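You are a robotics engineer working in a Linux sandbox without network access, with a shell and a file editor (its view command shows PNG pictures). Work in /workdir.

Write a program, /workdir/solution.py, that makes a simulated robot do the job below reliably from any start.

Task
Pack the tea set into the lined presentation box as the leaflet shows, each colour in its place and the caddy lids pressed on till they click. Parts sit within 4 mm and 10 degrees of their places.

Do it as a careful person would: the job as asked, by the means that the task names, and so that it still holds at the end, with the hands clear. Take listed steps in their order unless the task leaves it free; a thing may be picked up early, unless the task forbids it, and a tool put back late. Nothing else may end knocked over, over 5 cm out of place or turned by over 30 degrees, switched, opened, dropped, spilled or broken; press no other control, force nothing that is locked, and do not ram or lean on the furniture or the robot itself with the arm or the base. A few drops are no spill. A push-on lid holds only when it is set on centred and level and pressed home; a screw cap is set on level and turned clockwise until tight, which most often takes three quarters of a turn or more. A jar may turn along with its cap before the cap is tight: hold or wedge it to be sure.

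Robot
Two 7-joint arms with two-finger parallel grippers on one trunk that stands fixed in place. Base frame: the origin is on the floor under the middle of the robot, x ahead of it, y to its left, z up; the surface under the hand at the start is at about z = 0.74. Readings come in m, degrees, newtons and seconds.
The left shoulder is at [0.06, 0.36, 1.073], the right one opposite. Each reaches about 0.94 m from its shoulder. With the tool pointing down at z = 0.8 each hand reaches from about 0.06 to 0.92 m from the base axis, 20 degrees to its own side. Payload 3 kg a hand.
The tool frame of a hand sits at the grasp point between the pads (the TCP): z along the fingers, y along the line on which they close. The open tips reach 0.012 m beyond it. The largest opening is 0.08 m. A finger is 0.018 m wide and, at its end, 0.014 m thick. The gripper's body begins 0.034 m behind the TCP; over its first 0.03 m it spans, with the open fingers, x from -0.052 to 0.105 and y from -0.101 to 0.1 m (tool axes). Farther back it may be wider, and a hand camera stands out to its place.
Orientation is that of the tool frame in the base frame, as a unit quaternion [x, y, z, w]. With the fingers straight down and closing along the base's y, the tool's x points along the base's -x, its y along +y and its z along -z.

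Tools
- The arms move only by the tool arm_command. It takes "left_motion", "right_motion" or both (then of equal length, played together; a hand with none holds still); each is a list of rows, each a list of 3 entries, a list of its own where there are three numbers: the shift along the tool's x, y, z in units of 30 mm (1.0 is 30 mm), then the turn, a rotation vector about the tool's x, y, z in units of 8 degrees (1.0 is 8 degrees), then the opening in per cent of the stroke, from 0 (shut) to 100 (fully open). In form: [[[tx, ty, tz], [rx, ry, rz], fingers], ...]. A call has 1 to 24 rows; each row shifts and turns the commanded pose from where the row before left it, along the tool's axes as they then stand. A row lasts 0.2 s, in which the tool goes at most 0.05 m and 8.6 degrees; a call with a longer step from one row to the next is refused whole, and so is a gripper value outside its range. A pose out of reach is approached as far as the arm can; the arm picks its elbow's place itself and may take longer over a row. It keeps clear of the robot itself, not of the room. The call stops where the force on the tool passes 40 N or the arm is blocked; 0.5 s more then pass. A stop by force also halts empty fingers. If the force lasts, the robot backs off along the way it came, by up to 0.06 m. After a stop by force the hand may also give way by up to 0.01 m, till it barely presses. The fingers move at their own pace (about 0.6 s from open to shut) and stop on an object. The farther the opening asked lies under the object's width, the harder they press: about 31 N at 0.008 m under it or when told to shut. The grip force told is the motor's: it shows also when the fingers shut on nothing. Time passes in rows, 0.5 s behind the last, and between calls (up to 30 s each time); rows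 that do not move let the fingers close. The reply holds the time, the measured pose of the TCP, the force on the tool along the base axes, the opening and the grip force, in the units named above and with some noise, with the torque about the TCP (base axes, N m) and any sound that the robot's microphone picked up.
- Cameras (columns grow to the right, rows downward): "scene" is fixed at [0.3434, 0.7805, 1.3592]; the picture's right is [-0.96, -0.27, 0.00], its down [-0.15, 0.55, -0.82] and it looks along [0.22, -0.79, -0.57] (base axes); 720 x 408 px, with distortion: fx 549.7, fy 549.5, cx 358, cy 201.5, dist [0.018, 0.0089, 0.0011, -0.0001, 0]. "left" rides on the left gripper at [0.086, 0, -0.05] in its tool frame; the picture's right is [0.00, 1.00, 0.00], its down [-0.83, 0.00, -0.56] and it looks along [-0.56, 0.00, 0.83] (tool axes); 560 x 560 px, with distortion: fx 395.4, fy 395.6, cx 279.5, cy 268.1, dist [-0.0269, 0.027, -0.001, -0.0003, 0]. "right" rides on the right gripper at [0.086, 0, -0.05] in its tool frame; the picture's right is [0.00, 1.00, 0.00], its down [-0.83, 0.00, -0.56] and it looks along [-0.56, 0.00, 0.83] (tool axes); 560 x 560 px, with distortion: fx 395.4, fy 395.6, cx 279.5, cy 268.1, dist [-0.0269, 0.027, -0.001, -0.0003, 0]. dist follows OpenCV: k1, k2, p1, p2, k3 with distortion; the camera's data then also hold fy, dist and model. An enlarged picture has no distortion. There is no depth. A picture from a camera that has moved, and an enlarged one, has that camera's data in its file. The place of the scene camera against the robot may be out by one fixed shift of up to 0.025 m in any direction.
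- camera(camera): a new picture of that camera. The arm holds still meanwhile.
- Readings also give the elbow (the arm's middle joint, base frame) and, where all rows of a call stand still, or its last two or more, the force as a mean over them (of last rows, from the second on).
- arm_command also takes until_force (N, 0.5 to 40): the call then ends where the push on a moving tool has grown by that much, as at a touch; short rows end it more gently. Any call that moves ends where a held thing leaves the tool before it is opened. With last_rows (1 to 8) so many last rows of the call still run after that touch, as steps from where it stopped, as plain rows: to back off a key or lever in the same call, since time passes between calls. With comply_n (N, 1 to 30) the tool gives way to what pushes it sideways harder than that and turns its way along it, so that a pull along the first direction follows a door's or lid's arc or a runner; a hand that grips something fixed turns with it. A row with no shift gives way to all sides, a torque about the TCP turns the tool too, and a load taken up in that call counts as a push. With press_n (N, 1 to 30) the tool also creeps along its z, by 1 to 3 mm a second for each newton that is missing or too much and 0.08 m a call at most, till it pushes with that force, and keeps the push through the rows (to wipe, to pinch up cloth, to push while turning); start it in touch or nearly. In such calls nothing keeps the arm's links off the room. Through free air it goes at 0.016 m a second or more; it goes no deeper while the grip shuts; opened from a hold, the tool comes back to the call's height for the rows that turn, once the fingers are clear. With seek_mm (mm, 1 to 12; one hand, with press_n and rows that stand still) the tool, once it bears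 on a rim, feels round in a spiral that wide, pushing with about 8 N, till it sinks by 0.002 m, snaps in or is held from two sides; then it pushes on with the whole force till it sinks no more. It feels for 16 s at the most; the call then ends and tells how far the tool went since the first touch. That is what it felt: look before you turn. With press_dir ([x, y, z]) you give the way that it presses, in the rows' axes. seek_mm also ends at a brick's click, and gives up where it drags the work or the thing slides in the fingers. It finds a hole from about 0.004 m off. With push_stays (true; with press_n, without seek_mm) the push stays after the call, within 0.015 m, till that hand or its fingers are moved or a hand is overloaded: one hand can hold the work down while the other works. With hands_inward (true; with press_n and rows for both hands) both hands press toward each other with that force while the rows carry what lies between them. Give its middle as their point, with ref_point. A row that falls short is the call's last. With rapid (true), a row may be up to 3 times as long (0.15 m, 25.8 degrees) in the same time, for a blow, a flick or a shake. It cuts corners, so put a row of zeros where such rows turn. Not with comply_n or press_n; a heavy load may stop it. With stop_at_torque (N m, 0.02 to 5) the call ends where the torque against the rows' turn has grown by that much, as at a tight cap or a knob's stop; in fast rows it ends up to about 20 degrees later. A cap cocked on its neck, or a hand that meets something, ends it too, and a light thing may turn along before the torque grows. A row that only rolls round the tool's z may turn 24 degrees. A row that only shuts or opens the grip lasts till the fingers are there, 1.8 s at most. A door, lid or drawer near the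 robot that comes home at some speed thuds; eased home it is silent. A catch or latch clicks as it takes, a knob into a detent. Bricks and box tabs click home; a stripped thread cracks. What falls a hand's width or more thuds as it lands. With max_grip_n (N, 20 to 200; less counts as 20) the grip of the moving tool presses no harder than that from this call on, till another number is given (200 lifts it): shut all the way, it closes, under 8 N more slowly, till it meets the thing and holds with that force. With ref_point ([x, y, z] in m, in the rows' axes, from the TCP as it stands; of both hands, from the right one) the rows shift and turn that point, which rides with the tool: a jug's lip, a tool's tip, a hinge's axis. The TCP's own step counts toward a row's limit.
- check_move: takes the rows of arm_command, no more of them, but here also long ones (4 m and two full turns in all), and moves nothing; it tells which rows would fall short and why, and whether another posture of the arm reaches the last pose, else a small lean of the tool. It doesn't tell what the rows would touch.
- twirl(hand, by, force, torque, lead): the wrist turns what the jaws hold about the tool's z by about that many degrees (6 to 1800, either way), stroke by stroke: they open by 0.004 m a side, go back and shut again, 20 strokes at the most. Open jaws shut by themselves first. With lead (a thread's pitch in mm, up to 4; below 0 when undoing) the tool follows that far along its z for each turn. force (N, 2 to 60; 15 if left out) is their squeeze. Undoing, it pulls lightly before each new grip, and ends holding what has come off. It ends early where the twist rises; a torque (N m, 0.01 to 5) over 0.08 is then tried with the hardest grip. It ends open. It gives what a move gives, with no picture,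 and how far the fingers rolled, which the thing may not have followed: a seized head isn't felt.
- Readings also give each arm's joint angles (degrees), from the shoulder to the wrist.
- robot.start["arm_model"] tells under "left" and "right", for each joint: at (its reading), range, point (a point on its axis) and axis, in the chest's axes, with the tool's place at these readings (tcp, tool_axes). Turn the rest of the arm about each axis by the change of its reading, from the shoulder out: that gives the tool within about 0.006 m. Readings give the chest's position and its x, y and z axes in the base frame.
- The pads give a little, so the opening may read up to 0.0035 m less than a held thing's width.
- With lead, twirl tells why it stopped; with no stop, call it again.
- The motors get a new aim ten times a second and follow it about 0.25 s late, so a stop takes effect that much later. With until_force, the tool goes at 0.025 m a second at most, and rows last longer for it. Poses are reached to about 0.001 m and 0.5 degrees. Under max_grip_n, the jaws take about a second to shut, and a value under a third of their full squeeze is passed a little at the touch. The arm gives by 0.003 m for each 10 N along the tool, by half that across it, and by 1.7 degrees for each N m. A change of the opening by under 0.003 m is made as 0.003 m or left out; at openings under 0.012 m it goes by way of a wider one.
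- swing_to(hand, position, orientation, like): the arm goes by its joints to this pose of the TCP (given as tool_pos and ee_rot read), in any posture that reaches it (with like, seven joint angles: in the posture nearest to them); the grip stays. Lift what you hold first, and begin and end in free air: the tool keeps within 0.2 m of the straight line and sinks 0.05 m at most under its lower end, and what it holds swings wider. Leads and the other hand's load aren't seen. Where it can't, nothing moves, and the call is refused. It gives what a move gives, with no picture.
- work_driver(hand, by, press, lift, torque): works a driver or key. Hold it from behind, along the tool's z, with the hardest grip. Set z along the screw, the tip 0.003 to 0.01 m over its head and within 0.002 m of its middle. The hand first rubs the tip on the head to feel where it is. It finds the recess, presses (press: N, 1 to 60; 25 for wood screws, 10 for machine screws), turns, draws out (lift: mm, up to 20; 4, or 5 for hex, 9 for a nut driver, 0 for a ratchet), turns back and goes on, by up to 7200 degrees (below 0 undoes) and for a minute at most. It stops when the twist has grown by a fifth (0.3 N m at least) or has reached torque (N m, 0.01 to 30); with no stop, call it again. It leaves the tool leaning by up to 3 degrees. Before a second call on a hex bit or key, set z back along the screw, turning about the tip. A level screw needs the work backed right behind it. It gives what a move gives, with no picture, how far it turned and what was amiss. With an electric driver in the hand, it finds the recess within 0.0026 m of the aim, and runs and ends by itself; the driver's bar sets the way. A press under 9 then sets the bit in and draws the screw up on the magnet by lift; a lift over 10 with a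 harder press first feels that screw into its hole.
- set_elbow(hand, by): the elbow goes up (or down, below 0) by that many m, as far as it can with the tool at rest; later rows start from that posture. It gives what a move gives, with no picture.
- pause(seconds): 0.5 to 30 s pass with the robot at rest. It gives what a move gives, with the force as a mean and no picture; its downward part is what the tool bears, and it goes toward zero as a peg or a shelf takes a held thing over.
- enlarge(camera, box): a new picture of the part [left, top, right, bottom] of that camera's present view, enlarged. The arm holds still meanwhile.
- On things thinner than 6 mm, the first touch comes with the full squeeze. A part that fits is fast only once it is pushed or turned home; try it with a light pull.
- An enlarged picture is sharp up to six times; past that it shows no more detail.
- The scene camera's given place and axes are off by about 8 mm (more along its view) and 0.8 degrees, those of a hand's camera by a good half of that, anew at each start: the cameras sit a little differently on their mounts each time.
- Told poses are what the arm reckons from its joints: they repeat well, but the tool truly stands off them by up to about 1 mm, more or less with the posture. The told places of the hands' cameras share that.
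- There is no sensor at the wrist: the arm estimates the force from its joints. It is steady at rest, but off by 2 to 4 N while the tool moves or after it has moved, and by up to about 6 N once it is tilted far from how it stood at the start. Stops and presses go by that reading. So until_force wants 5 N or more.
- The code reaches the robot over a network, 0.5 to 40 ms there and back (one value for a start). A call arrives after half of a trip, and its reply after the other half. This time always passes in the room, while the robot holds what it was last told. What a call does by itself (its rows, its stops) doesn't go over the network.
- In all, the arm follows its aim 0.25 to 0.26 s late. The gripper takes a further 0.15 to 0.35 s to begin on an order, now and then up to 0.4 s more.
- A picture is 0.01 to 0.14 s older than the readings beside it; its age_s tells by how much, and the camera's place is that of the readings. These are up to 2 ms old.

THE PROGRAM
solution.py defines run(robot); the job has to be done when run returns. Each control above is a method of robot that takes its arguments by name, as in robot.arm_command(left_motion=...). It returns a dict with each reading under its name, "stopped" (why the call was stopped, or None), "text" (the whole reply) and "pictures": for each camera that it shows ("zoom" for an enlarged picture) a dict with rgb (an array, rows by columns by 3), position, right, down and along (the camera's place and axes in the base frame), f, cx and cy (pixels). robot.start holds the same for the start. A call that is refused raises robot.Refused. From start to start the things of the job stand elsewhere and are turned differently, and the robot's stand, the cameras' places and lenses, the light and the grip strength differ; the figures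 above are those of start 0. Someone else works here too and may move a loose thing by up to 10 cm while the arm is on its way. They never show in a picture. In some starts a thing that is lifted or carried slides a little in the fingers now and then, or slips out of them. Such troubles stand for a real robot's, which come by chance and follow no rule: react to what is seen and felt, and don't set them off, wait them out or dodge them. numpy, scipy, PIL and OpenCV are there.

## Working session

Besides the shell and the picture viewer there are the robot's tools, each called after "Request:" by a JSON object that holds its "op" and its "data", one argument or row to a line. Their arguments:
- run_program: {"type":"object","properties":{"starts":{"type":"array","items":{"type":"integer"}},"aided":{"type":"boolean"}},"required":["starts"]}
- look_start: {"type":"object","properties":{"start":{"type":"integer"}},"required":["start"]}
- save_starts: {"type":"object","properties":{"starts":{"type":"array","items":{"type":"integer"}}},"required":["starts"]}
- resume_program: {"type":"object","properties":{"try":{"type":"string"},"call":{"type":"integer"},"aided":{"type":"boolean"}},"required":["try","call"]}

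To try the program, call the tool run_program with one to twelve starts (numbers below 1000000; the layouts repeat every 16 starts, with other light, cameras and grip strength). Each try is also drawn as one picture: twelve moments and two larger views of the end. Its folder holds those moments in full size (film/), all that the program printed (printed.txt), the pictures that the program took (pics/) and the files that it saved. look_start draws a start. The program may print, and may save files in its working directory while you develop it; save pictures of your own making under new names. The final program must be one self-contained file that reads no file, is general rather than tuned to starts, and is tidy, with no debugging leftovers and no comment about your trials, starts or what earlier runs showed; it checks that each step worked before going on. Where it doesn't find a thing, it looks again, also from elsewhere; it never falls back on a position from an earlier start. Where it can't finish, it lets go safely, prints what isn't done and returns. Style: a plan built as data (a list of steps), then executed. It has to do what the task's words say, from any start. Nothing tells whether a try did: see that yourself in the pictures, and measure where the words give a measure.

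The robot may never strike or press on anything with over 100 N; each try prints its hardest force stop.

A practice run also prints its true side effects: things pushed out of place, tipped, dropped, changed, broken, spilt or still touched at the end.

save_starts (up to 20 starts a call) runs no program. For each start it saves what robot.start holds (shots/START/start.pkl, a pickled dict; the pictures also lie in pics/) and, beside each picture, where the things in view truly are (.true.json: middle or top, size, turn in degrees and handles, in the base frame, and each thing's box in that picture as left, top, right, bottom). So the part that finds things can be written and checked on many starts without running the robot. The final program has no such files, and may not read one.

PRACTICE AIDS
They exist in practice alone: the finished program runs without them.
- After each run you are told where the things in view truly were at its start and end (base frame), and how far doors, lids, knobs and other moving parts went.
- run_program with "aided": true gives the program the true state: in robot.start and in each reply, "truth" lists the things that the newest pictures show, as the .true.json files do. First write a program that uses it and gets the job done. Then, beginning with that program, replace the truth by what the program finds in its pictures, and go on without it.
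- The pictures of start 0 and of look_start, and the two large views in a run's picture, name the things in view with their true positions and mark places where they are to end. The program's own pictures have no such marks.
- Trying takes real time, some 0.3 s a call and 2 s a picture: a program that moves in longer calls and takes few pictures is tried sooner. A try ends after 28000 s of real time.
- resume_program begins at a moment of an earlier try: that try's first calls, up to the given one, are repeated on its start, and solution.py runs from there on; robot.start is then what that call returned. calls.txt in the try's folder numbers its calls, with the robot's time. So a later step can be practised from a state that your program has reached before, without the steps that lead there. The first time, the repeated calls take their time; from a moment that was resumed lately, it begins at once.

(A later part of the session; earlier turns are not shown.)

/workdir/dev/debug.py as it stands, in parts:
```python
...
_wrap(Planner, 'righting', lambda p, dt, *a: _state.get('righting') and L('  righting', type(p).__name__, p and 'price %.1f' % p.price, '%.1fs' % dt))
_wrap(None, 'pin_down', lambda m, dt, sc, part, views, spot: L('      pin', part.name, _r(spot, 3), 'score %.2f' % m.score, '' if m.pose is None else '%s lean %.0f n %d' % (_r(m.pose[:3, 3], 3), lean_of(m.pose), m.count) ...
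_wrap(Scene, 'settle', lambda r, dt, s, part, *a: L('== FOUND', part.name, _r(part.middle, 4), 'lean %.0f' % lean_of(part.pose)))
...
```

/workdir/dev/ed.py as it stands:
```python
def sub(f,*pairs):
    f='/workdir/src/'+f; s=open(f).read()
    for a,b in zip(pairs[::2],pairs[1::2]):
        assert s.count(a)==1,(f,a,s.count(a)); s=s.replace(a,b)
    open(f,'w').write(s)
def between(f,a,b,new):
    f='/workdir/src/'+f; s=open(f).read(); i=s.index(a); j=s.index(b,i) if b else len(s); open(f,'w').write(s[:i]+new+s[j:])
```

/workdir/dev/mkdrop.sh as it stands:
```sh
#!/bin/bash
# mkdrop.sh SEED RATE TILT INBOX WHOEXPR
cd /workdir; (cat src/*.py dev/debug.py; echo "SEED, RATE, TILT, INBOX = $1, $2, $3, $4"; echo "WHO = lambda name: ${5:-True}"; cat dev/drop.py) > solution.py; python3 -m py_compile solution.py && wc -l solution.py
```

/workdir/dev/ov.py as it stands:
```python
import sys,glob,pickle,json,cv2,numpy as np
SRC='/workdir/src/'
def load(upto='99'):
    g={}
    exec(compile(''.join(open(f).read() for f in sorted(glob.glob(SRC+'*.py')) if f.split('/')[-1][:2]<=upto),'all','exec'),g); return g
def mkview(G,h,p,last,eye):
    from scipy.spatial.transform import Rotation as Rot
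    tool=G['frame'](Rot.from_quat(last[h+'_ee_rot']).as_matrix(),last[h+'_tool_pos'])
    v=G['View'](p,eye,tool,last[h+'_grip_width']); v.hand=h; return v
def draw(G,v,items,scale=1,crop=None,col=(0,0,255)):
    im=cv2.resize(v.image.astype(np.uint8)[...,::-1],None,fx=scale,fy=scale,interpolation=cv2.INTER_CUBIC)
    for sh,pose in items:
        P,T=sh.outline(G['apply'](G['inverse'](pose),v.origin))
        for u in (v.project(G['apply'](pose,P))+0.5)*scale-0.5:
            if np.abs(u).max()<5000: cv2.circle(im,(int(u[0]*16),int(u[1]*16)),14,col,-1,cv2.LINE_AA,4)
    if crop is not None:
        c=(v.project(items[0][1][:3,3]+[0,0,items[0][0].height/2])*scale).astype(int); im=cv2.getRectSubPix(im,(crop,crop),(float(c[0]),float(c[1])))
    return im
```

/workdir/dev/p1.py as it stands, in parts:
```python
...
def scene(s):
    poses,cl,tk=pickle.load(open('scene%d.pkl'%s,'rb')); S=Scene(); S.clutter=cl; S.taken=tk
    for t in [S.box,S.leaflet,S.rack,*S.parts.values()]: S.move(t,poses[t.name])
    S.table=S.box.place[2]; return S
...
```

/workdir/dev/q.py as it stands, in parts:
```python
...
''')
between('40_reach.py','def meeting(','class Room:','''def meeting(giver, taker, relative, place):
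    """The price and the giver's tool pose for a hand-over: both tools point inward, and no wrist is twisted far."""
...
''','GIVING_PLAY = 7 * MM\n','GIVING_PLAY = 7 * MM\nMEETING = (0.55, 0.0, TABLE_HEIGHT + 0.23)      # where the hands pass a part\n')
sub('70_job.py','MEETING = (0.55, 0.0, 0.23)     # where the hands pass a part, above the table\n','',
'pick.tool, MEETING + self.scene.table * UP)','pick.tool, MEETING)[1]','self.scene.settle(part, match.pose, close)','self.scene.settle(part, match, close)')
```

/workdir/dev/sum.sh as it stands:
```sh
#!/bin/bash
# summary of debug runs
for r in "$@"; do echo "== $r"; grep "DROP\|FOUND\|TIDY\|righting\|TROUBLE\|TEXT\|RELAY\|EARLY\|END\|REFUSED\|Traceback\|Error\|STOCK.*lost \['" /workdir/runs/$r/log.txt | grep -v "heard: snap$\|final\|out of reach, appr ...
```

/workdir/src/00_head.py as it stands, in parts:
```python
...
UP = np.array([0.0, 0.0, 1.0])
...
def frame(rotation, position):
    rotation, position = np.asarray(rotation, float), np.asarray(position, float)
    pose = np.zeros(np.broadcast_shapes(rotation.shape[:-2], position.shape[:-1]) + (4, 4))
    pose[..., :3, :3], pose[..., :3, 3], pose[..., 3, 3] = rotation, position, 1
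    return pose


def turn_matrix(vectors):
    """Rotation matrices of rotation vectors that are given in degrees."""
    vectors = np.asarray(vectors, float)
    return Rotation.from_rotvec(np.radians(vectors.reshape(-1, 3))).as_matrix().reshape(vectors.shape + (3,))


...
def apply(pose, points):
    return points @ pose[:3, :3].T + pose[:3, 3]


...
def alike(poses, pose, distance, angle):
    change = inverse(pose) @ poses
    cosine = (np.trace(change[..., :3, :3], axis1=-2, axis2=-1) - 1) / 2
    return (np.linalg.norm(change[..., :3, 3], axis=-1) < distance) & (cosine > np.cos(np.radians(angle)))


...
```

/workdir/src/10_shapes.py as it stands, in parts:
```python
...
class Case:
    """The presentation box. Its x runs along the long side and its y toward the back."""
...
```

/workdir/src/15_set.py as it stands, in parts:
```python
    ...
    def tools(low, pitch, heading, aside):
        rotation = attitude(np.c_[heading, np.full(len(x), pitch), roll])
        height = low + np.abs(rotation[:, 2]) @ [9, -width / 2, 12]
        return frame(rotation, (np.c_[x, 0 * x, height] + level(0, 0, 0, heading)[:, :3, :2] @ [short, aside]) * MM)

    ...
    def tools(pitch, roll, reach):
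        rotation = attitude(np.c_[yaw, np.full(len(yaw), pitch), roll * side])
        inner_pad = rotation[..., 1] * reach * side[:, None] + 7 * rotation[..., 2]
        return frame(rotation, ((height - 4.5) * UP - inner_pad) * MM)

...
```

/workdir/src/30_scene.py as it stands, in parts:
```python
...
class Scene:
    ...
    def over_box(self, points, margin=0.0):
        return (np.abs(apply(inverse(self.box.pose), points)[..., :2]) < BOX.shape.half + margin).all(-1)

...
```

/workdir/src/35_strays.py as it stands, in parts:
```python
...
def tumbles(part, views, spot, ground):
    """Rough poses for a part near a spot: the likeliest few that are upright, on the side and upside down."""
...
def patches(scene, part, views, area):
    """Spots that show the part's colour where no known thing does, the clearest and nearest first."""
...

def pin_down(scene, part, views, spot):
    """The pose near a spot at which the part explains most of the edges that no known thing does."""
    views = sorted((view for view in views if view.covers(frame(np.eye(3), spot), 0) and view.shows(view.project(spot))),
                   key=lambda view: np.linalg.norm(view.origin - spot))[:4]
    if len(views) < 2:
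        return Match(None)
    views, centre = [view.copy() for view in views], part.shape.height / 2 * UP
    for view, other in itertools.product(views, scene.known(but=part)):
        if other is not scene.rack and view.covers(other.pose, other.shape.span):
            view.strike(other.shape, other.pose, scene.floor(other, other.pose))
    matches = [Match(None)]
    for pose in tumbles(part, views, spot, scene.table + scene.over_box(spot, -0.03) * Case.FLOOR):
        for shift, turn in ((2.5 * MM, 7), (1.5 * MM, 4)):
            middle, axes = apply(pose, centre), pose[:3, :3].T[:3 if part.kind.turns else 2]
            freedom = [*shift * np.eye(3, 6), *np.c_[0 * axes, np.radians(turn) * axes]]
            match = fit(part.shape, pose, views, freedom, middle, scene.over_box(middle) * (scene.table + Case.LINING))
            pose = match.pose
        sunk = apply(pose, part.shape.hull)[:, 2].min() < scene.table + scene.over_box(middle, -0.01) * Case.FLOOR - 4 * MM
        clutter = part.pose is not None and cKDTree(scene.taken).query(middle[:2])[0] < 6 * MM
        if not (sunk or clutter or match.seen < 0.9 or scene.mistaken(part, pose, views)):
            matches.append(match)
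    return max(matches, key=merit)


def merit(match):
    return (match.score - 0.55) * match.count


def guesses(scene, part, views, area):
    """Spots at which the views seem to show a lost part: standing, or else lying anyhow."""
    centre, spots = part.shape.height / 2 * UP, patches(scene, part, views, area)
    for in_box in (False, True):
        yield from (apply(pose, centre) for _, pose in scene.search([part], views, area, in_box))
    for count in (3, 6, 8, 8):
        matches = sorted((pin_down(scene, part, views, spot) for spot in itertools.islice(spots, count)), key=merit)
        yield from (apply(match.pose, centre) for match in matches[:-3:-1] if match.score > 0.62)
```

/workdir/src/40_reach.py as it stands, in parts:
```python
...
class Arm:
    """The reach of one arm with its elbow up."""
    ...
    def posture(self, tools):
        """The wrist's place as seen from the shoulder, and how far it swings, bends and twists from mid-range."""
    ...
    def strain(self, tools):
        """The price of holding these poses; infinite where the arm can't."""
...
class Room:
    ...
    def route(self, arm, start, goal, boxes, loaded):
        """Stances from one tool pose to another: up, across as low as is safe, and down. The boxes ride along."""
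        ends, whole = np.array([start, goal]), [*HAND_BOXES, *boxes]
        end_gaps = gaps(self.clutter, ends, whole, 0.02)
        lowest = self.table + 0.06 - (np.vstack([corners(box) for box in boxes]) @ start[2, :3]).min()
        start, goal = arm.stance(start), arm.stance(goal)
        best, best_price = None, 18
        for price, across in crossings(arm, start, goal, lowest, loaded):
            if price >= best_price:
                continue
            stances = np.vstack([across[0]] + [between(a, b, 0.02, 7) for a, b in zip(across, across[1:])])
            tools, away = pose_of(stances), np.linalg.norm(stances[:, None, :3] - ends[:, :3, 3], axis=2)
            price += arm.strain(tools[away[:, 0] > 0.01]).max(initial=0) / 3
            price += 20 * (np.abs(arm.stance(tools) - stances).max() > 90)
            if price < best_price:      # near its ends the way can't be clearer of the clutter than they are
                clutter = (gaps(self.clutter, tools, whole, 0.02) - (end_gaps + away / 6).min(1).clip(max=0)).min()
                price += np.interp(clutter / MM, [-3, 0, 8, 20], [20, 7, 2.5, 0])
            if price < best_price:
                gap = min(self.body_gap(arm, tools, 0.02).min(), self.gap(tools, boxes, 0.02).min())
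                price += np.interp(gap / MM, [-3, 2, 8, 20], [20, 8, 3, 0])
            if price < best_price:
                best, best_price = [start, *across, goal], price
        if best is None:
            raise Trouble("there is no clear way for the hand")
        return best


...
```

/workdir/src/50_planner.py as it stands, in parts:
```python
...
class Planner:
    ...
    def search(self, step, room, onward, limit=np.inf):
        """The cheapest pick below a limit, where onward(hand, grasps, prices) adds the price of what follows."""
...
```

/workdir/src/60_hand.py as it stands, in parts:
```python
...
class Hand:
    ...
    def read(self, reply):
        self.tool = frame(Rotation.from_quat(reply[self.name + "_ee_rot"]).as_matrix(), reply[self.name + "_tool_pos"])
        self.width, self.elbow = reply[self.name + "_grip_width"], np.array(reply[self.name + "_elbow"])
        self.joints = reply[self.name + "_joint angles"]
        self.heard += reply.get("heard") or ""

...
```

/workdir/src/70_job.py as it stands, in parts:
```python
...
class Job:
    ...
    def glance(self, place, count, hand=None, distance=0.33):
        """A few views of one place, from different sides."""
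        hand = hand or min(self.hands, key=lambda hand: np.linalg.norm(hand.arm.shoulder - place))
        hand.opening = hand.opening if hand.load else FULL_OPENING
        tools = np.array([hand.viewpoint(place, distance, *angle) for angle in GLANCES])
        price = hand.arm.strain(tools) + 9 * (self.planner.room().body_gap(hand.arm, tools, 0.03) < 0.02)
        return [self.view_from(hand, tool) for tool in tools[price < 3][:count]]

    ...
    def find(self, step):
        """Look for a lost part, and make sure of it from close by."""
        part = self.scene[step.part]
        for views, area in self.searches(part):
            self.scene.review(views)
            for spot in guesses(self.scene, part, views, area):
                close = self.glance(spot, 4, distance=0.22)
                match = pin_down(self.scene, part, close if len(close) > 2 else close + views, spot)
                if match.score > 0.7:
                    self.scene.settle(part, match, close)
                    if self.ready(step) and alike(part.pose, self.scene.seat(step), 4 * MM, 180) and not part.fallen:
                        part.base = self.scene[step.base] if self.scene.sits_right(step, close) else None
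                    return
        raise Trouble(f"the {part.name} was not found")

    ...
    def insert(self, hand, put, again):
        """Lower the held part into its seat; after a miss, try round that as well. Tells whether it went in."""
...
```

View /workdir/dev/a.png

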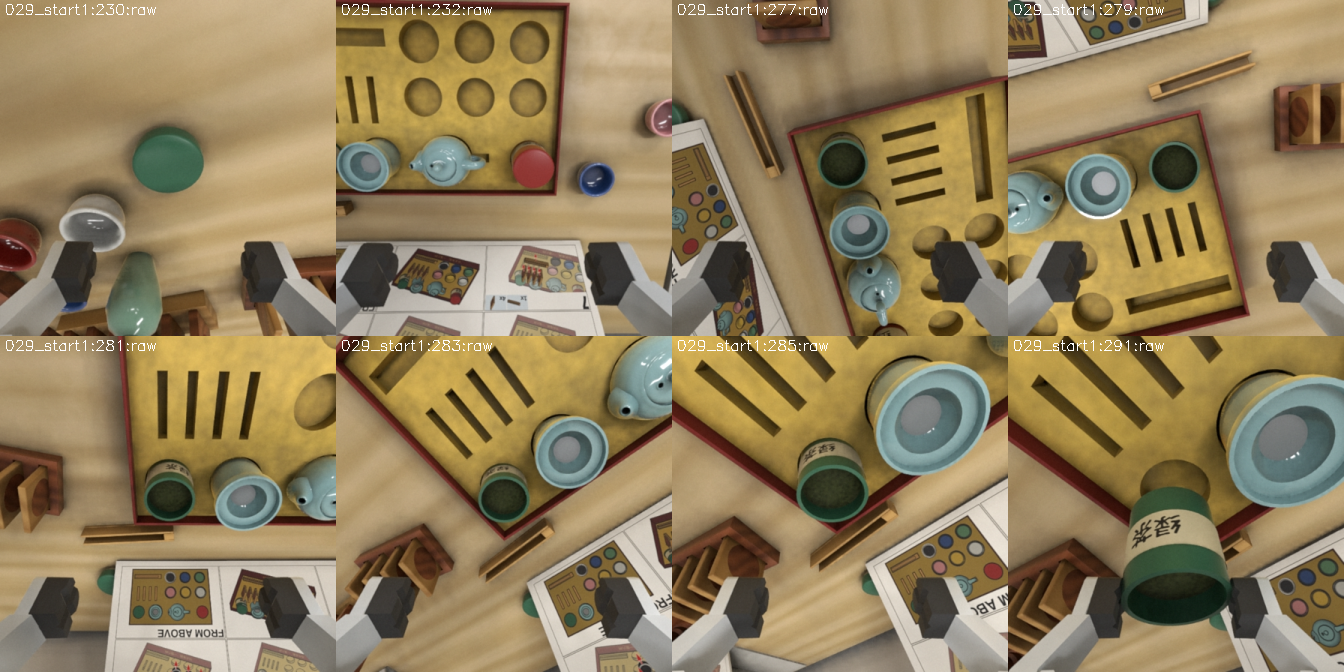

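```bash
cd /workdir && grep -h -B1 "== FOUND" runs/02[79]_start*/log.txt | grep " pin " | awk '{$1="";$2="";print}' | sed 's/\[[^]]*\]//g' | sort -t' ' -k1,1 | cut -c1-70; sed -n '/^Match/,/^def calibrate/p' src/20_vision.py | head -120
```

```text
  pin black cup  score 0.95  lean 1 n 454 6.1s
  pin blue cup  score 0.88  lean 179 n 518 4.3s
  pin blue cup  score 0.89  lean 1 n 455 5.5s
  pin blue cup  score 0.95  lean 0 n 453 5.7s
  pin coaster 1  score 0.79  lean 179 n 156 12.9s
  pin coaster 1  score 0.83  lean 90 n 614 18.2s
  pin coaster 1  score 0.84  lean 89 n 449 15.9s
  pin coaster 2  score 0.85  lean 90 n 466 14.1s
  pin coaster 3  score 0.78  lean 92 n 356 14.3s
  pin coaster 3  score 0.82  lean 90 n 654 16.6s
  pin coaster 4  score 0.86  lean 134 n 466 15.5s
  pin coaster 4  score 0.92  lean 91 n 251 15.4s
  pin green caddy  score 0.87  lean 90 n 344 5.6s
  pin green caddy  score 0.92  lean 0 n 445 5.5s
  pin green caddy  score 0.92  lean 0 n 456 4.2s
  pin green caddy  score 0.92  lean 0 n 456 5.0s
  pin green caddy  score 0.95  lean 35 n 304 4.0s
  pin green cup  score 0.73  lean 4 n 460 5.1s
  pin green lid  score 0.84  lean 1 n 288 4.4s
  pin green lid  score 0.87  lean 175 n 448 3.8s
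  pin green lid  score 0.88  lean 6 n 68 4.5s
  pin pink cup  score 0.85  lean 2 n 455 3.4s
  pin pitcher  score 0.84  lean 0 n 379 11.1s
  pin pitcher  score 0.84  lean 0 n 412 11.7s
  pin pot lid  score 0.77  lean 61 n 247 12.7s
  pin pot lid  score 0.91  lean 1 n 442 10.2s
  pin red lid  score 0.85  lean 1 n 288 3.1s
  pin teapot  score 0.79  lean 0 n 738 26.1s
  pin teapot  score 0.82  lean 0 n 722 25.1s
  pin teapot  score 0.86  lean 0 n 779 26.6s
  pin white cup  score 0.95  lean 1 n 448 4.8s
Match = namedtuple("Match", "pose score seen count", defaults=(0.0, 0.0, 0))


def fit(shape, pose, views, freedom, pivot=None, floor=0.0):
    """Move a shape till its outline lies on the pictures' edges.

    freedom holds the twists by which the pose may be off, each as large as it is likely to get.
    The match tells which share of the outline found an edge, and how many whole outlines, and points, were in view.
    """
    freedom = np.array(freedom, float)
    pivot = pose[:3, 3] if pivot is None else pivot
    reach = np.linalg.norm(freedom[:, :3], axis=1).max() + shape.span * np.linalg.norm(freedom[:, 3:], axis=1).max()
    amounts, span, blur = np.zeros(len(freedom)), 1.0, np.inf
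    while blur > 0.6:
        groups = outlines(shape, twisted(pose, amounts @ freedom, pivot), views, 1.2 * span * reach, floor)
        if not groups:
            return Match(pose)
        slopes = [edges.slopes(freedom, pivot) for edges in groups]
        effect = span * np.sqrt((np.vstack(slopes) ** 2).mean(0))
        counts = np.ceil(np.clip(effect / 0.6, 1, (3000 ** (1 / len(freedom)) - 1) / 2)).astype(int)
        steps = np.stack(np.meshgrid(*[np.linspace(-span, span, 2 * n + 1) for n in counts])).reshape(len(freedom), -1)
        blur = np.linalg.norm(effect / counts) / 3.5
        support = sum(edges.support(slope @ steps, blur) for edges, slope in zip(groups, slopes))
        trials = amounts[:, None] + steps
        amounts, span = trials[:, (support * (1 - 0.04 * (trials ** 2).sum(0))).argmax()], span / 2
    for spread in (2.0, 1.5, 1.0, None):
        moved = twisted(pose, amounts @ freedom, pivot)
        groups = outlines(shape, moved, views, 0, floor)
        if not groups:
            return Match(pose)
        offsets, trust = np.hstack([edges.nearest(spread or 1.0) for edges in groups])
        if spread is None:
            hits = trust * np.exp(-(offsets / 1.5) ** 4)
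            return Match(moved, hits.mean(), sum(edges.share for edges in groups), len(hits))
        slope = np.vstack([edges.slopes(freedom, pivot) for edges in groups])
        amounts = amounts + robust_step(slope, offsets, trust, 0.5 * spread, amounts)


def robust_step(slope, offsets, trust, scale, amounts):
    """Least squares that discounts outliers and holds the amounts near zero where the edges say little."""
    step = np.zeros(slope.shape[1])
    for _ in range(5):
        weight = trust / (1 + ((offsets - slope @ step) / scale) ** 2)
        step = np.linalg.solve(slope.T @ (slope * weight[:, None]) + 2 * np.eye(len(step)),
                               slope.T @ (weight * offsets) - 2 * amounts)
    return step


def on_table(shift, turn=0.0):
    """The freedom of a thing that stands on a level surface."""
    twists = [[shift, 0, 0, 0, 0, 0], [0, shift, 0, 0, 0, 0]]
    return twists + [[0, 0, 0, 0, 0, np.radians(turn)]] if turn else twists


def edge_directions(image):
    """Direction (as a doubled angle) and clearness of the edge at each pixel."""
    image = np.log(image + 40)
    gx, gy = cv2.Sobel(image, -1, 0, 1, scale=1 / 8), cv2.Sobel(image, -1, 1, 0, scale=1 / 8)
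    xx, yy, xy = (cv2.transform(product, np.ones((1, 3))) for product in (gx * gx, gy * gy, gx * gy))
    return (xx - yy + 2j * xy) / (xx + yy + 0.05 ** 2)


def edge_field(views, chart, height):
    """The edges on which the views agree at this height."""
    total, weights = np.zeros(chart.shape, np.complex64), np.full(chart.shape, 0.25, np.float32)
    for view in views:
        flat, seen = view.flatten(chart, height)
        total += seen * edge_directions(flat)
        weights += seen
    return total / weights


def propose(shape, field, chart, foot, count, yaws):
    """The poses at which the shape's level edges agree best with an edge field."""
    points, tangents = shape.plan
    half = int(np.hypot(points[:, 0], points[:, 1]).max() / chart.cell) + 3
    best, turns = np.full(chart.shape, -1, np.float32), np.zeros(chart.shape)
    parts = np.ascontiguousarray(field.real), np.ascontiguousarray(field.imag)
    for yaw in yaws:
        turn = level(0, 0, 0, yaw)
        rows, columns = (apply(turn, points)[:, :2] / chart.cell).round().astype(int).T + half
        direction = -unit(apply(turn, tangents)[:, :2]).dot([1, 1j]) ** 2
        response = 0
        for part, weights in zip(parts, (direction.real, direction.imag)):
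            kernel = np.zeros((2 * half + 1,) * 2, np.float32)
            np.add.at(kernel, (rows, columns), weights / len(weights))
            response = response + cv2.filter2D(part, -1, kernel, borderType=cv2.BORDER_CONSTANT)
        turns[response > best] = yaw
        best = np.maximum(best, response)
    rows, columns = np.nonzero((best == cv2.dilate(best, np.ones((11, 11)))) & (best > 0.1))
    order = np.argsort(-best[rows, columns])[:count]
    return [level(*chart.places(rows[k], columns[k]), foot, turns[rows[k], columns[k]]) for k in order]


def calibrate(views, box, pose, height_doubt):
```

```bash
cd /workdir && cat > /tmp/a.py <<'E'
import sys; sys.path.insert(0,'/workdir/dev')
from ov import *; import re
G=load('70'); globals().update(G)
n=0
for d in sorted(glob.glob('/workdir/runs/02[0-379]_start*')):
    try: log=pickle.load(open(d+'/rec.pkl','rb'))
    except: continue
    last=log[0][2]
    for i,(name,kw,r) in enumerate(log):
        m=re.search(r'row (\d+): (the arm is stretched[^)]*|[^)]*)\)',r.get('text','')) if name=='arm_command' else None
        if m:
            h='left' if 'left_motion' in kw else 'right'; rows=kw[h+'_motion']
            T=frame(Rotation.from_quat(last[h+'_ee_rot']).as_matrix(),last[h+'_tool_pos']); P=[]
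            for t,w,_ in rows: T=T@frame(turn_matrix(np.array(w)*8),np.array(t)*.03); P.append(T)
            arm=Arm(np.add(log[0][2]['chest position'],log[0][2]['arm_model'][h]['point'][0])); k=int(m[1])-1
            w,sw,be,tw=arm.posture(np.array(P)); W=np.linalg.norm(w,axis=1)
            print(d[14:],i,h,'row',k+1,'of',len(rows),m[2][:70],'| wrist %.4f max %.4f swing %.0f bend %.0f twist %.0f strain %.1f'%(W[k],W.max(),sw[k],be[k],tw[k],arm.strain(P[k])),np.round(r[h+'_joint angles']))
        if 'left_tool_pos' in r: last=r
E
python3 /tmp/a.py
```

```text
023_start68 163 right row 4 of 24 the arm is stretched; short by 0.011 m and 0.0 degrees | wrist 0.7239 max 0.7318 swing 0 bend 101 twist 20 strain inf [  8.  64.  -7.  32.   0.  97. -26.]
023_start68 164 right row 1 of 9 the arm is stretched; short by 0.01 m and 0.0 degrees | wrist 0.7228 max 0.7278 swing 1 bend 99 twist 18 strain inf [  6.  68.  -7.  25.   0. 100. -28.]
023_start68 167 right row 1 of 23 the arm is stretched; short by 0.017 m and 0.0 degrees | wrist 0.7239 max 0.7291 swing 0 bend 101 twist 18 strain inf [  6.  66.  -8.  27.   1. 100. -28.]
023_start68 170 right row 1 of 22 the arm is stretched; short by 0.032 m and 0.0 degrees | wrist 0.7280 max 0.7280 swing 0 bend 103 twist 18 strain inf [  6.  65.  -8.  27.   1. 100. -28.]
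023_start68 173 right row 1 of 22 the arm is stretched; short by 0.022 m and 0.0 degrees | wrist 0.7261 max 0.7261 swing 0 bend 103 twist 18 strain inf [  6.  65.  -8.  25.   1. 102. -28.]
029_start1 537 right row 10 of 24 the arm is stretched; short by 0.001 m and 7.0 degrees | wrist 0.7255 max 0.7372 swing 3 bend 88 twist -21 strain inf [ 27.  75.  18.  24. -35.  89. -67.]
029_start1 698 right row 16 of 24 the arm is stretched; short by 0.007 m and 4.0 degrees | wrist 0.7264 max 0.7629 swing -0 bend 112 twist 53 strain inf [ 12.  67.  20.  26. -13. 111.  15.]
029_start7 55 right row 12 of 24 the arm is stretched; short by 0.002 m and 7.0 degrees | wrist 0.7254 max 0.7293 swing 2 bend 90 twist -10 strain inf [ 26.  73.  13.  26. -27.  90. -57.]
029_start7 66 right row 12 of 24 the arm is stretched; short by 0.002 m and 3.0 degrees | wrist 0.7261 max 0.7299 swing 2 bend 90 twist -10 strain inf [ 27.  72.   8.  28. -22.  89. -57.]
029_start7 76 right row 12 of 24 the arm is stretched; short by 0.002 m and 4.0 degrees | wrist 0.7261 max 0.7300 swing 2 bend 90 twist -10 strain inf [ 28.  72.   4.  28. -18.  89. -57.]
```

```bash
cd /workdir && python3 - <<'E'
import sys; sys.path.insert(0,'dev')
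from ed import *
sub('40_reach.py','''            price += arm.strain(tools[away[:, 0] > 0.01]).max(initial=0) / 3
''','''            price += arm.strain(tools[~alike(tools, ends[0], 0.01, 5)]).max(initial=0) / 3
''')
sub('35_strays.py','''def pin_down(scene, part, views, spot):''','''def pin_down(scene, part, views, spot, hints=()):''',
'''    for pose in tumbles(part, views, spot, scene.table + scene.over_box(spot, -0.03) * Case.FLOOR):''',
'''    for pose in [*hints, *tumbles(part, views, spot, scene.table + scene.over_box(spot, -0.03) * Case.FLOOR)]:''',
'''    """Spots at which the views seem to show a lost part: standing, or else lying anyhow."""
    centre, spots = part.shape.height / 2 * UP, patches(scene, part, views, area)
    for in_box in (False, True):
        yield from (apply(pose, centre) for _, pose in scene.search([part], views, area, in_box))
''','''    """Poses at which the views seem to show a lost part: standing, or else lying anyhow."""
    spots = patches(scene, part, views, area)
    for in_box in (False, True):
        yield from (pose for _, pose in scene.search([part], views, area, in_box))
''','''        yield from (apply(match.pose, centre) for match in matches[:-3:-1] if match.score > 0.62)''',
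'''        yield from (match.pose for match in matches[:-3:-1] if match.score > 0.62)''')
sub('70_job.py','''            for spot in guesses(self.scene, part, views, area):
                close = self.glance(spot, 4, distance=0.22)
                match = pin_down(self.scene, part, close if len(close) > 2 else close + views, spot)
                if match.score > 0.7:
''','''            for guess in guesses(self.scene, part, views, area):
                spot = apply(guess, part.shape.height / 2 * UP)
                close = self.glance(spot, 4, distance=0.22)
                match = pin_down(self.scene, part, close if len(close) > 2 else close + views, spot, [guess])
                if match.score > 0.7 and merit(match) > 30:
''')
s=open('dev/debug.py').read()
s=s.replace("lambda m, dt, sc, part, views, spot:","lambda m, dt, sc, part, views, spot, *a:")
open('dev/debug.py','w').write(s)
E
grep -n "guesses\|pin_down" dev/*.py | grep -v debug.py | head; dev/mkdrop.sh 3 0.22 0.0 0.0
```

```text
dev/f2.py:11:        m=pin_down(S,part,V[:3],spot)
dev/f2.py:15:    m=pin_down(S,part,V,apply(best.pose,ce)) if best.score else best
2543 solution.py
```

Request:
{"op": "run_program", "data": {
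  "starts": [3,4,8,11,12,13]
}}

```text
start 3: the program ran to its end; ended at 1080 s after 483 calls; force stops 0; side effects: none; picture: runs/030_start3/film.png
truly, at the start (base frame, m): lined presentation box middle [0.669, -0.047, 0.759], turned -87.0 degrees; tasting cup middle [0.424, 0.235, 0.754], turned 58.0 degrees; tasting cup middle [0.457, -0.072, 0.754], turned 173.0 degrees; tasting cup middle [0.574, 0.202, 0.754], turned -26.0 degrees; tasting cup middle [0.655, 0.27, 0.754], turned -70.0 degrees; tasting cup middle [0.748, 0.218, 0.754], turned 89.0 degrees; tasting cup middle [0.674, 0.188, 0.754], turned -155.0 degrees; little teapot middle [0.937, 0.239, 0.765], turned -105.0 degrees; little teapot lid middle [0.791, 0.283, 0.754], turned 109.0 degrees; sharing pitcher middle [0.846, -0.185, 0.764], turned 89.0 degrees; tea strainer middle [0.846, -0.088, 0.75], turned 87.0 degrees; sample caddy middle [0.611, -0.327, 0.765], turned -88.0 degrees; sample caddy middle [0.427, -0.235, 0.765], turned 52.0 degrees; cup coaster middle [0.779, -0.283, 0.772], turned -82.0 degrees; cup coaster middle [0.782, -0.308, 0.772], turned -82.0 degrees; cup coaster middle [0.786, -0.332, 0.772], turned -82.0 degrees
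truly, at the end (base frame, m): lined presentation box middle [0.669, -0.047, 0.759], turned -87.0 degrees; tasting cup middle [0.65, 0.08, 0.764], turned -64.0 degrees; tasting cup middle [0.655, 0.015, 0.764], turned -150.0 degrees; tasting cup middle [0.658, -0.048, 0.764], turned -24.0 degrees; tasting cup middle [0.59, 0.076, 0.764], turned -107.0 degrees; tasting cup middle [0.592, 0.012, 0.764], turned 37.0 degrees; tasting cup middle [0.594, -0.051, 0.764], turned 118.0 degrees; little teapot middle [0.733, -0.007, 0.776], turned -87.0 degrees; little teapot lid middle [0.733, -0.014, 0.805], turned -88.0 degrees; sharing pitcher middle [0.738, -0.107, 0.774], turned -177.0 degrees; tea strainer middle [0.739, -0.107, 0.796], turned -37.0 degrees; sample caddy middle [0.727, 0.088, 0.775], turned -30.0 degrees; sample caddy middle [0.741, -0.175, 0.775], turned 45.0 degrees; cup coaster middle [0.667, -0.16, 0.777], turned -87.0 degrees; cup coaster middle [0.665, -0.109, 0.777], turned 93.0 degrees; cup coaster middle [0.667, -0.135, 0.777], turned -87.0 degrees
the teapot does not sit right
the red lid slipped out of the fingers
the green cup slipped out of the fingers
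the coaster 4 slipped out of the fingers
there is no way to take the scoop
there is no way to take the scoop
Not done: scoop

start 4: the program ran to its end; ended at 999 s after 494 calls; force stops 0; side effects: none; picture: runs/030_start4/film.png
truly, at the start (base frame, m): lined presentation box middle [0.68, 0.05, 0.759], turned -90.0 degrees; tasting cup middle [0.646, 0.36, 0.754], turned 33.0 degrees; tasting cup middle [0.432, 0.247, 0.754], turned -170.0 degrees; tasting cup middle [0.732, 0.35, 0.754], turned -136.0 degrees; tasting cup middle [0.522, 0.269, 0.754], turned 161.0 degrees; tasting cup middle [0.838, 0.199, 0.754], turned 70.0 degrees; tasting cup middle [0.457, 0.082, 0.754], turned -158.0 degrees; little teapot middle [0.834, 0.305, 0.765], turned -75.0 degrees; little teapot lid middle [0.939, 0.351, 0.754], turned -95.0 degrees; sharing pitcher middle [0.845, 0.097, 0.764], turned 7.0 degrees; tea strainer middle [0.84, -0.009, 0.75], turned 99.0 degrees; sample caddy middle [0.7, -0.244, 0.765], turned -176.0 degrees; sample caddy middle [0.81, -0.315, 0.765], turned 179.0 degrees; cup coaster middle [0.781, -0.171, 0.772], turned -87.0 degrees; cup coaster middle [0.782, -0.196, 0.772], turned -87.0 degrees; cup coaster middle [0.784, -0.221, 0.772], turned -87.0 degrees
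truly, at the end (base frame, m): lined presentation box middle [0.68, 0.051, 0.759], turned -90.0 degrees; tasting cup middle [0.669, 0.179, 0.764], turned 123.0 degrees; tasting cup middle [0.669, 0.113, 0.764], turned -151.0 degrees; tasting cup middle [0.669, 0.049, 0.764], turned -147.0 degrees; tasting cup middle [0.607, 0.179, 0.764], turned 121.0 degrees; tasting cup middle [0.606, 0.113, 0.764], turned 60.0 degrees; tasting cup middle [0.605, 0.051, 0.764], turned -152.0 degrees; little teapot middle [0.744, 0.085, 0.775], turned -90.0 degrees; little teapot lid middle [0.744, 0.078, 0.804], turned -91.0 degrees; sharing pitcher middle [0.744, -0.011, 0.774], turned -180.0 degrees; tea strainer middle [0.745, -0.011, 0.796], turned 4.0 degrees; sample caddy middle [0.744, 0.181, 0.775], turned -116.0 degrees; sample caddy middle [0.745, -0.08, 0.775], turned -86.0 degrees; cup coaster middle [0.672, -0.037, 0.777], turned -90.0 degrees; cup coaster middle [0.673, -0.012, 0.777], turned -90.0 degrees; cup coaster middle [0.672, -0.061, 0.777], turned -89.0 degrees
the pitcher could not be gripped
the red lid slipped out of the fingers
the yellow cup slipped out of the fingers
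the scoop did not go in
The tea set is packed.

start 8: the program ran to its end; ended at 980 s after 489 calls; force stops 0; side effects: none; picture: runs/030_start8/film.png
truly, at the start (base frame, m): lined presentation box middle [0.63, 0.0, 0.759], turned -90.0 degrees; tasting cup middle [0.493, 0.305, 0.754], turned -120.0 degrees; tasting cup middle [0.578, 0.304, 0.754], turned 73.0 degrees; tasting cup middle [0.762, 0.275, 0.754], turned 110.0 degrees; tasting cup middle [0.39, 0.119, 0.754], turned 55.0 degrees; tasting cup middle [0.468, 0.116, 0.754], turned -104.0 degrees; tasting cup middle [0.582, 0.221, 0.754], turned -12.0 degrees; little teapot middle [0.853, 0.279, 0.765], turned -106.0 degrees; little teapot lid middle [0.69, 0.231, 0.754], turned 107.0 degrees; sharing pitcher middle [0.789, 0.038, 0.764], turned 160.0 degrees; tea strainer middle [0.8, -0.04, 0.75], turned 90.0 degrees; sample caddy middle [0.423, -0.014, 0.765], turned 62.0 degrees; sample caddy middle [0.374, -0.142, 0.765], turned 58.0 degrees; cup coaster middle [0.633, -0.252, 0.772], turned -92.0 degrees; cup coaster middle [0.632, -0.277, 0.772], turned -92.0 degrees; cup coaster middle [0.631, -0.302, 0.772], turned -92.0 degrees
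truly, at the end (base frame, m): lined presentation box middle [0.63, 0.0, 0.759], turned -90.0 degrees; tasting cup middle [0.618, 0.128, 0.764], turned 151.0 degrees; tasting cup middle [0.619, 0.064, 0.764], turned 74.0 degrees; tasting cup middle [0.619, -0.001, 0.764], turned 110.0 degrees; tasting cup middle [0.555, 0.128, 0.764], turned -5.0 degrees; tasting cup middle [0.556, 0.064, 0.764], turned -99.0 degrees; tasting cup middle [0.555, 0.001, 0.764], turned 61.0 degrees; little teapot middle [0.693, 0.035, 0.775], turned -89.0 degrees; little teapot lid middle [0.695, 0.029, 0.804], turned -92.0 degrees; sharing pitcher middle [0.695, -0.062, 0.774], turned 179.0 degrees; tea strainer middle [0.771, -0.074, 0.75], turned 65.0 degrees; sample caddy middle [0.695, 0.132, 0.775], turned 81.0 degrees; sample caddy middle [0.695, -0.13, 0.775], turned 108.0 degrees; cup coaster middle [0.622, -0.061, 0.777], turned -90.0 degrees; cup coaster middle [0.621, -0.111, 0.777], turned -90.0 degrees; cup coaster middle [0.622, -0.137, 0.777], turned -90.0 degrees
the strainer slipped out of the fingers
there is no way to take the strainer
there is no way to take the strainer
the red caddy slipped out of the fingers
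the red caddy is not where it was
the yellow cup slipped out of the fingers
the black cup slipped out of the fingers
Not done: strainer

start 11: the program ran to its end; ended at 946 s after 461 calls; force stops 1, the hardest at 40 N; side effects: none; picture: runs/030_start11/film.png
truly, at the start (base frame, m): lined presentation box middle [0.68, -0.05, 0.759], turned -90.0 degrees; tasting cup middle [0.62, 0.156, 0.754], turned 91.0 degrees; tasting cup middle [0.528, -0.144, 0.754], turned -179.0 degrees; tasting cup middle [0.764, 0.272, 0.754], turned 10.0 degrees; tasting cup middle [0.658, 0.227, 0.754], turned -161.0 degrees; tasting cup middle [0.745, 0.179, 0.754], turned 81.0 degrees; tasting cup middle [0.434, 0.115, 0.754], turned -66.0 degrees; little teapot middle [0.853, 0.239, 0.765], turned 71.0 degrees; little teapot lid middle [0.833, 0.096, 0.754], turned 92.0 degrees; sharing pitcher middle [0.84, 0.006, 0.764], turned 106.0 degrees; tea strainer middle [0.838, -0.115, 0.75], turned 95.0 degrees; sample caddy middle [0.522, 0.091, 0.765], turned 125.0 degrees; sample caddy middle [0.584, -0.32, 0.765], turned -85.0 degrees; cup coaster middle [0.762, -0.252, 0.772], turned -87.0 degrees; cup coaster middle [0.763, -0.277, 0.772], turned -87.0 degrees; cup coaster middle [0.764, -0.302, 0.772], turned -87.0 degrees
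truly, at the end (base frame, m): lined presentation box middle [0.68, -0.05, 0.759], turned -90.0 degrees; tasting cup middle [0.668, 0.078, 0.764], turned 31.0 degrees; tasting cup middle [0.668, 0.015, 0.764], turned -143.0 degrees; tasting cup middle [0.669, -0.05, 0.764], turned 9.0 degrees; tasting cup middle [0.606, 0.078, 0.764], turned 158.0 degrees; tasting cup middle [0.607, 0.015, 0.764], turned 96.0 degrees; tasting cup middle [0.605, -0.05, 0.764], turned 2.0 degrees; little teapot middle [0.744, -0.015, 0.775], turned -88.0 degrees; little teapot lid middle [0.745, -0.021, 0.804], turned -92.0 degrees; sharing pitcher middle [0.743, -0.109, 0.774], turned -176.0 degrees; tea strainer middle [0.743, -0.109, 0.796], turned 95.0 degrees; sample caddy middle [0.744, 0.081, 0.775], turned 175.0 degrees; sample caddy middle [0.745, -0.18, 0.775], turned -144.0 degrees; cup coaster middle [0.672, -0.162, 0.777], turned -90.0 degrees; cup coaster middle [0.673, -0.136, 0.777], turned 90.0 degrees; cup coaster middle [0.673, -0.186, 0.777], turned -90.0 degrees
the pitcher needs another grasp
the pitcher could not be gripped
the strainer slipped out of the fingers
the black cup slipped out of the fingers
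the coaster 2 slipped out of the fingers
The tea set is packed.

start 12: the program ran to its end; ended at 1180 s after 548 calls; force stops 0; side effects: none; picture: runs/030_start12/film.png
truly, at the start (base frame, m): lined presentation box middle [0.63, 0.0, 0.759], turned -90.0 degrees; tasting cup middle [0.502, 0.267, 0.754], turned -40.0 degrees; tasting cup middle [0.459, 0.074, 0.754], turned -174.0 degrees; tasting cup middle [0.944, 0.287, 0.754], turned 158.0 degrees; tasting cup middle [0.589, 0.321, 0.754], turned 36.0 degrees; tasting cup middle [0.584, 0.231, 0.754], turned -118.0 degrees; tasting cup middle [0.672, 0.234, 0.754], turned 77.0 degrees; little teapot middle [0.794, 0.202, 0.765], turned -93.0 degrees; little teapot lid middle [0.812, 0.119, 0.754], turned -175.0 degrees; sharing pitcher middle [0.785, -0.147, 0.764], turned 99.0 degrees; tea strainer middle [0.796, -0.004, 0.75], turned 80.0 degrees; sample caddy middle [0.42, -0.01, 0.765], turned 52.0 degrees; sample caddy middle [0.411, -0.317, 0.765], turned -62.0 degrees; cup coaster middle [0.656, -0.267, 0.772], turned -104.0 degrees; cup coaster middle [0.65, -0.292, 0.772], turned -104.0 degrees; cup coaster middle [0.644, -0.316, 0.772], turned -104.0 degrees
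truly, at the end (base frame, m): lined presentation box middle [0.63, 0.0, 0.759], turned -90.0 degrees; tasting cup middle [0.619, 0.129, 0.764], turned 50.0 degrees; tasting cup middle [0.619, 0.065, 0.764], turned 175.0 degrees; tasting cup middle [0.619, 0.0, 0.764], turned -91.0 degrees; tasting cup middle [0.557, 0.128, 0.764], turned 6.0 degrees; tasting cup middle [0.557, 0.063, 0.764], turned -130.0 degrees; tasting cup middle [0.557, 0.0, 0.764], turned 62.0 degrees; little teapot middle [0.695, 0.034, 0.775], turned -91.0 degrees; little teapot lid middle [0.695, 0.026, 0.804], turned -90.0 degrees; sharing pitcher middle [0.694, -0.062, 0.774], turned -179.0 degrees; tea strainer middle [0.693, -0.062, 0.796], turned 73.0 degrees; sample caddy middle [0.695, 0.131, 0.775], turned 84.0 degrees; sample caddy middle [0.695, -0.131, 0.775], turned 147.0 degrees; cup coaster middle [0.622, -0.062, 0.777], turned -90.0 degrees; cup coaster middle [0.623, -0.087, 0.777], turned -90.0 degrees; cup coaster middle [0.621, -0.138, 0.777], turned -90.0 degrees
the pitcher slipped out of the fingers
the teapot slipped out of the fingers
the strainer slipped out of the fingers
the pot lid could not be gripped
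the red caddy slipped out of the fingers
the green caddy slipped out of the fingers
the coaster 1 needs another grasp
the coaster 4 slipped out of the fingers
The tea set is packed.

start 13: the program ran to its end; ended at 854 s after 444 calls; force stops 0; side effects: none; picture: runs/030_start13/film.png
truly, at the start (base frame, m): lined presentation box middle [0.63, 0.0, 0.759], turned -90.0 degrees; tasting cup middle [0.531, 0.317, 0.754], turned -15.0 degrees; tasting cup middle [0.44, 0.133, 0.754], turned -175.0 degrees; tasting cup middle [0.66, 0.293, 0.754], turned -127.0 degrees; tasting cup middle [0.381, 0.228, 0.754], turned 55.0 degrees; tasting cup middle [0.698, 0.212, 0.754], turned 99.0 degrees; tasting cup middle [0.537, 0.219, 0.754], turned 116.0 degrees; little teapot middle [0.79, 0.311, 0.765], turned -21.0 degrees; little teapot lid middle [0.801, 0.046, 0.754], turned 112.0 degrees; sharing pitcher middle [0.783, 0.2, 0.764], turned -1.0 degrees; tea strainer middle [0.797, -0.065, 0.75], turned 87.0 degrees; sample caddy middle [0.384, -0.065, 0.765], turned -12.0 degrees; sample caddy middle [0.468, -0.126, 0.765], turned 175.0 degrees; cup coaster middle [0.614, -0.203, 0.772], turned -84.0 degrees; cup coaster middle [0.617, -0.227, 0.772], turned -84.0 degrees; cup coaster middle [0.62, -0.252, 0.772], turned -84.0 degrees
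truly, at the end (base frame, m): lined presentation box middle [0.63, 0.0, 0.759], turned -90.0 degrees; tasting cup middle [0.619, 0.129, 0.764], turned -25.0 degrees; tasting cup middle [0.619, 0.065, 0.764], turned 175.0 degrees; tasting cup middle [0.619, 0.001, 0.764], turned -140.0 degrees; tasting cup middle [0.557, 0.128, 0.764], turned -165.0 degrees; tasting cup middle [0.557, 0.064, 0.764], turned 122.0 degrees; tasting cup middle [0.557, 0.001, 0.764], turned 85.0 degrees; little teapot middle [0.695, 0.034, 0.775], turned -89.0 degrees; little teapot lid middle [0.696, 0.028, 0.804], turned -91.0 degrees; sharing pitcher middle [0.694, -0.062, 0.774], turned -180.0 degrees; tea strainer middle [0.695, -0.061, 0.796], turned 87.0 degrees; sample caddy middle [0.694, 0.132, 0.775], turned 98.0 degrees; sample caddy middle [0.695, -0.13, 0.775], turned 115.0 degrees; cup coaster middle [0.622, -0.136, 0.777], turned -90.0 degrees; cup coaster middle [0.622, -0.086, 0.777], turned -90.0 degrees; cup coaster middle [0.621, -0.111, 0.777], turned -90.0 degrees
the pitcher slipped out of the fingers
the white cup slipped out of the fingers
the blue cup slipped out of the fingers
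the pink cup slipped out of the fingers
the coaster 1 needs another grasp
the coaster 1 needs another grasp
The tea set is packed.
```

```bash
cd /workdir && N=16 W=150 dev/sum.sh 030_start{3,8,11} | grep -v "STOCK\|thud"; N=40 W=150 dev/sum.sh 030_start3 | grep -i scoop;  N=40 W=150 dev/sum.sh 030_start4 | grep -i scoop; grep -h "FOUND" runs/030_start*/log.txt | grep -v "lean 0"
```

```text
== 030_start3
  51   99.0 == CHOOSE teapot left RELAY price 17.3 [0.926, 0.231, 0.772] [-175.0, -40.0, 5.0] open 80.0 rough 0.4s
  90  183.2 !! TROUBLE the teapot does not sit right
  90  183.2 == TIDY teapot right direct price 1.3 [0.732, -0.018, 0.782] [-22.0, -0.0, 0.0] open 79.2  0.1s
 180  355.4 @@ DROP red lid
 181  357.1 !! TROUBLE the red lid slipped out of the fingers
 197  386.0 == FOUND red lid [0.5237, -0.2553, 0.7485] lean 0
 245  482.2 @@ DROP green cup
 246  483.8 !! TROUBLE the green cup slipped out of the fingers
 262  510.1 == FOUND green cup [0.5897, 0.0753, 0.7638] lean 0
 372  718.5 @@ DROP coaster 3
 384  740.9 @@ DROP coaster 4
 385  742.2 !! TROUBLE the coaster 4 slipped out of the fingers
 402  803.1 == FOUND coaster 4 [0.7803, -0.3591, 0.7785] lean 16
== 030_start8
  76  151.9 @@ DROP strainer
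  77  153.6 !! TROUBLE the strainer slipped out of the fingers
  92  178.5 == FOUND strainer [0.7712, -0.073, 0.7505] lean 179
 129  275.6 == FOUND strainer [0.7713, -0.0731, 0.7505] lean 179
 138  302.0    TEXT stopped in row 4 (left hand): the held thing left the tool; the commanded pose is now the measured one
 138  302.0 !! TROUBLE the red caddy slipped out of the fingers
 155  332.2 == FOUND red caddy [0.4213, -0.014, 0.765] lean 0
 158  342.4 !! TROUBLE the red caddy is not where it was
 175  374.3 == FOUND red caddy [0.3402, 0.0275, 0.765] lean 0
 275  563.6 @@ DROP yellow cup
 276  564.9 !! TROUBLE the yellow cup slipped out of the fingers
== 030_start11
  40   79.1 !! TROUBLE the pitcher needs another grasp
  57  119.0 == CHOOSE pitcher left RELAY price 6.9 [0.843, 0.007, 0.782] [-202.0, -27.0, 0.0] open 68.0  0.6s
  62  130.3 !! TROUBLE the pitcher could not be gripped
  79  164.2 == FOUND pitcher [0.8488, -0.0441, 0.7638] lean 0
 100  214.1 @@ DROP strainer
 101  216.3 !! TROUBLE the strainer slipped out of the fingers
 118  256.0 == FOUND strainer [0.841, -0.1128, 0.75] lean 0
 288  587.4 @@ DROP black cup
 289  588.9 !! TROUBLE the black cup slipped out of the fingers
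 306  628.2 == FOUND black cup [0.551, -0.0062, 0.7595] lean 50
 306  628.2 == TIDY black cup right RELAY price 4.7 [0.546, -0.006, 0.765] [-4.0, 5.0, 3.0] open 66.5  3.8s
 313  646.5   righting Put price 0.1 0.0s
 421  854.5 == CHOOSE scoop right RELAY price 29.5 [0.94, -0.375, 0.77] [168.0, -35.0, 0.0] open 0.0  0.3s
 437  887.0 STOCK 0s table 0.74 lost ['scoop'] box [0.6697, -0.0484, 0.7407]
 452  951.3 == FOUND scoop [0.9002, -0.3381, 0.7492] lean 87
 460  982.2 STOCK 0s table 0.74 lost ['scoop'] box [0.6697, -0.0484, 0.7407]
 475 1047.0 == FOUND scoop [0.9001, -0.338, 0.7495] lean 86
 481 1071.2 STOCK 0s table 0.74 lost ['scoop'] box [0.67, -0.0478, 0.74]
 455  920.6 !! TROUBLE the scoop did not go in
 306  628.2 == FOUND black cup [0.551, -0.0062, 0.7595] lean 50
 100  231.2 == FOUND teapot [0.7077, 0.1261, 0.796] lean 61
 285  662.2 == FOUND green caddy [0.4995, -0.2619, 0.7711] lean 65
 402  803.1 == FOUND coaster 4 [0.7803, -0.3591, 0.7785] lean 16
 452  951.3 == FOUND scoop [0.9002, -0.3381, 0.7492] lean 87
 475 1047.0 == FOUND scoop [0.9001, -0.338, 0.7495] lean 86
 231  484.2 == FOUND red lid [0.6016, -0.106, 0.7837] lean 47
  92  178.5 == FOUND strainer [0.7712, -0.073, 0.7505] lean 179
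 129  275.6 == FOUND strainer [0.7713, -0.0731, 0.7505] lean 179
 355  705.2 == FOUND black cup [0.5838, 0.0991, 0.7829] lean 37
```

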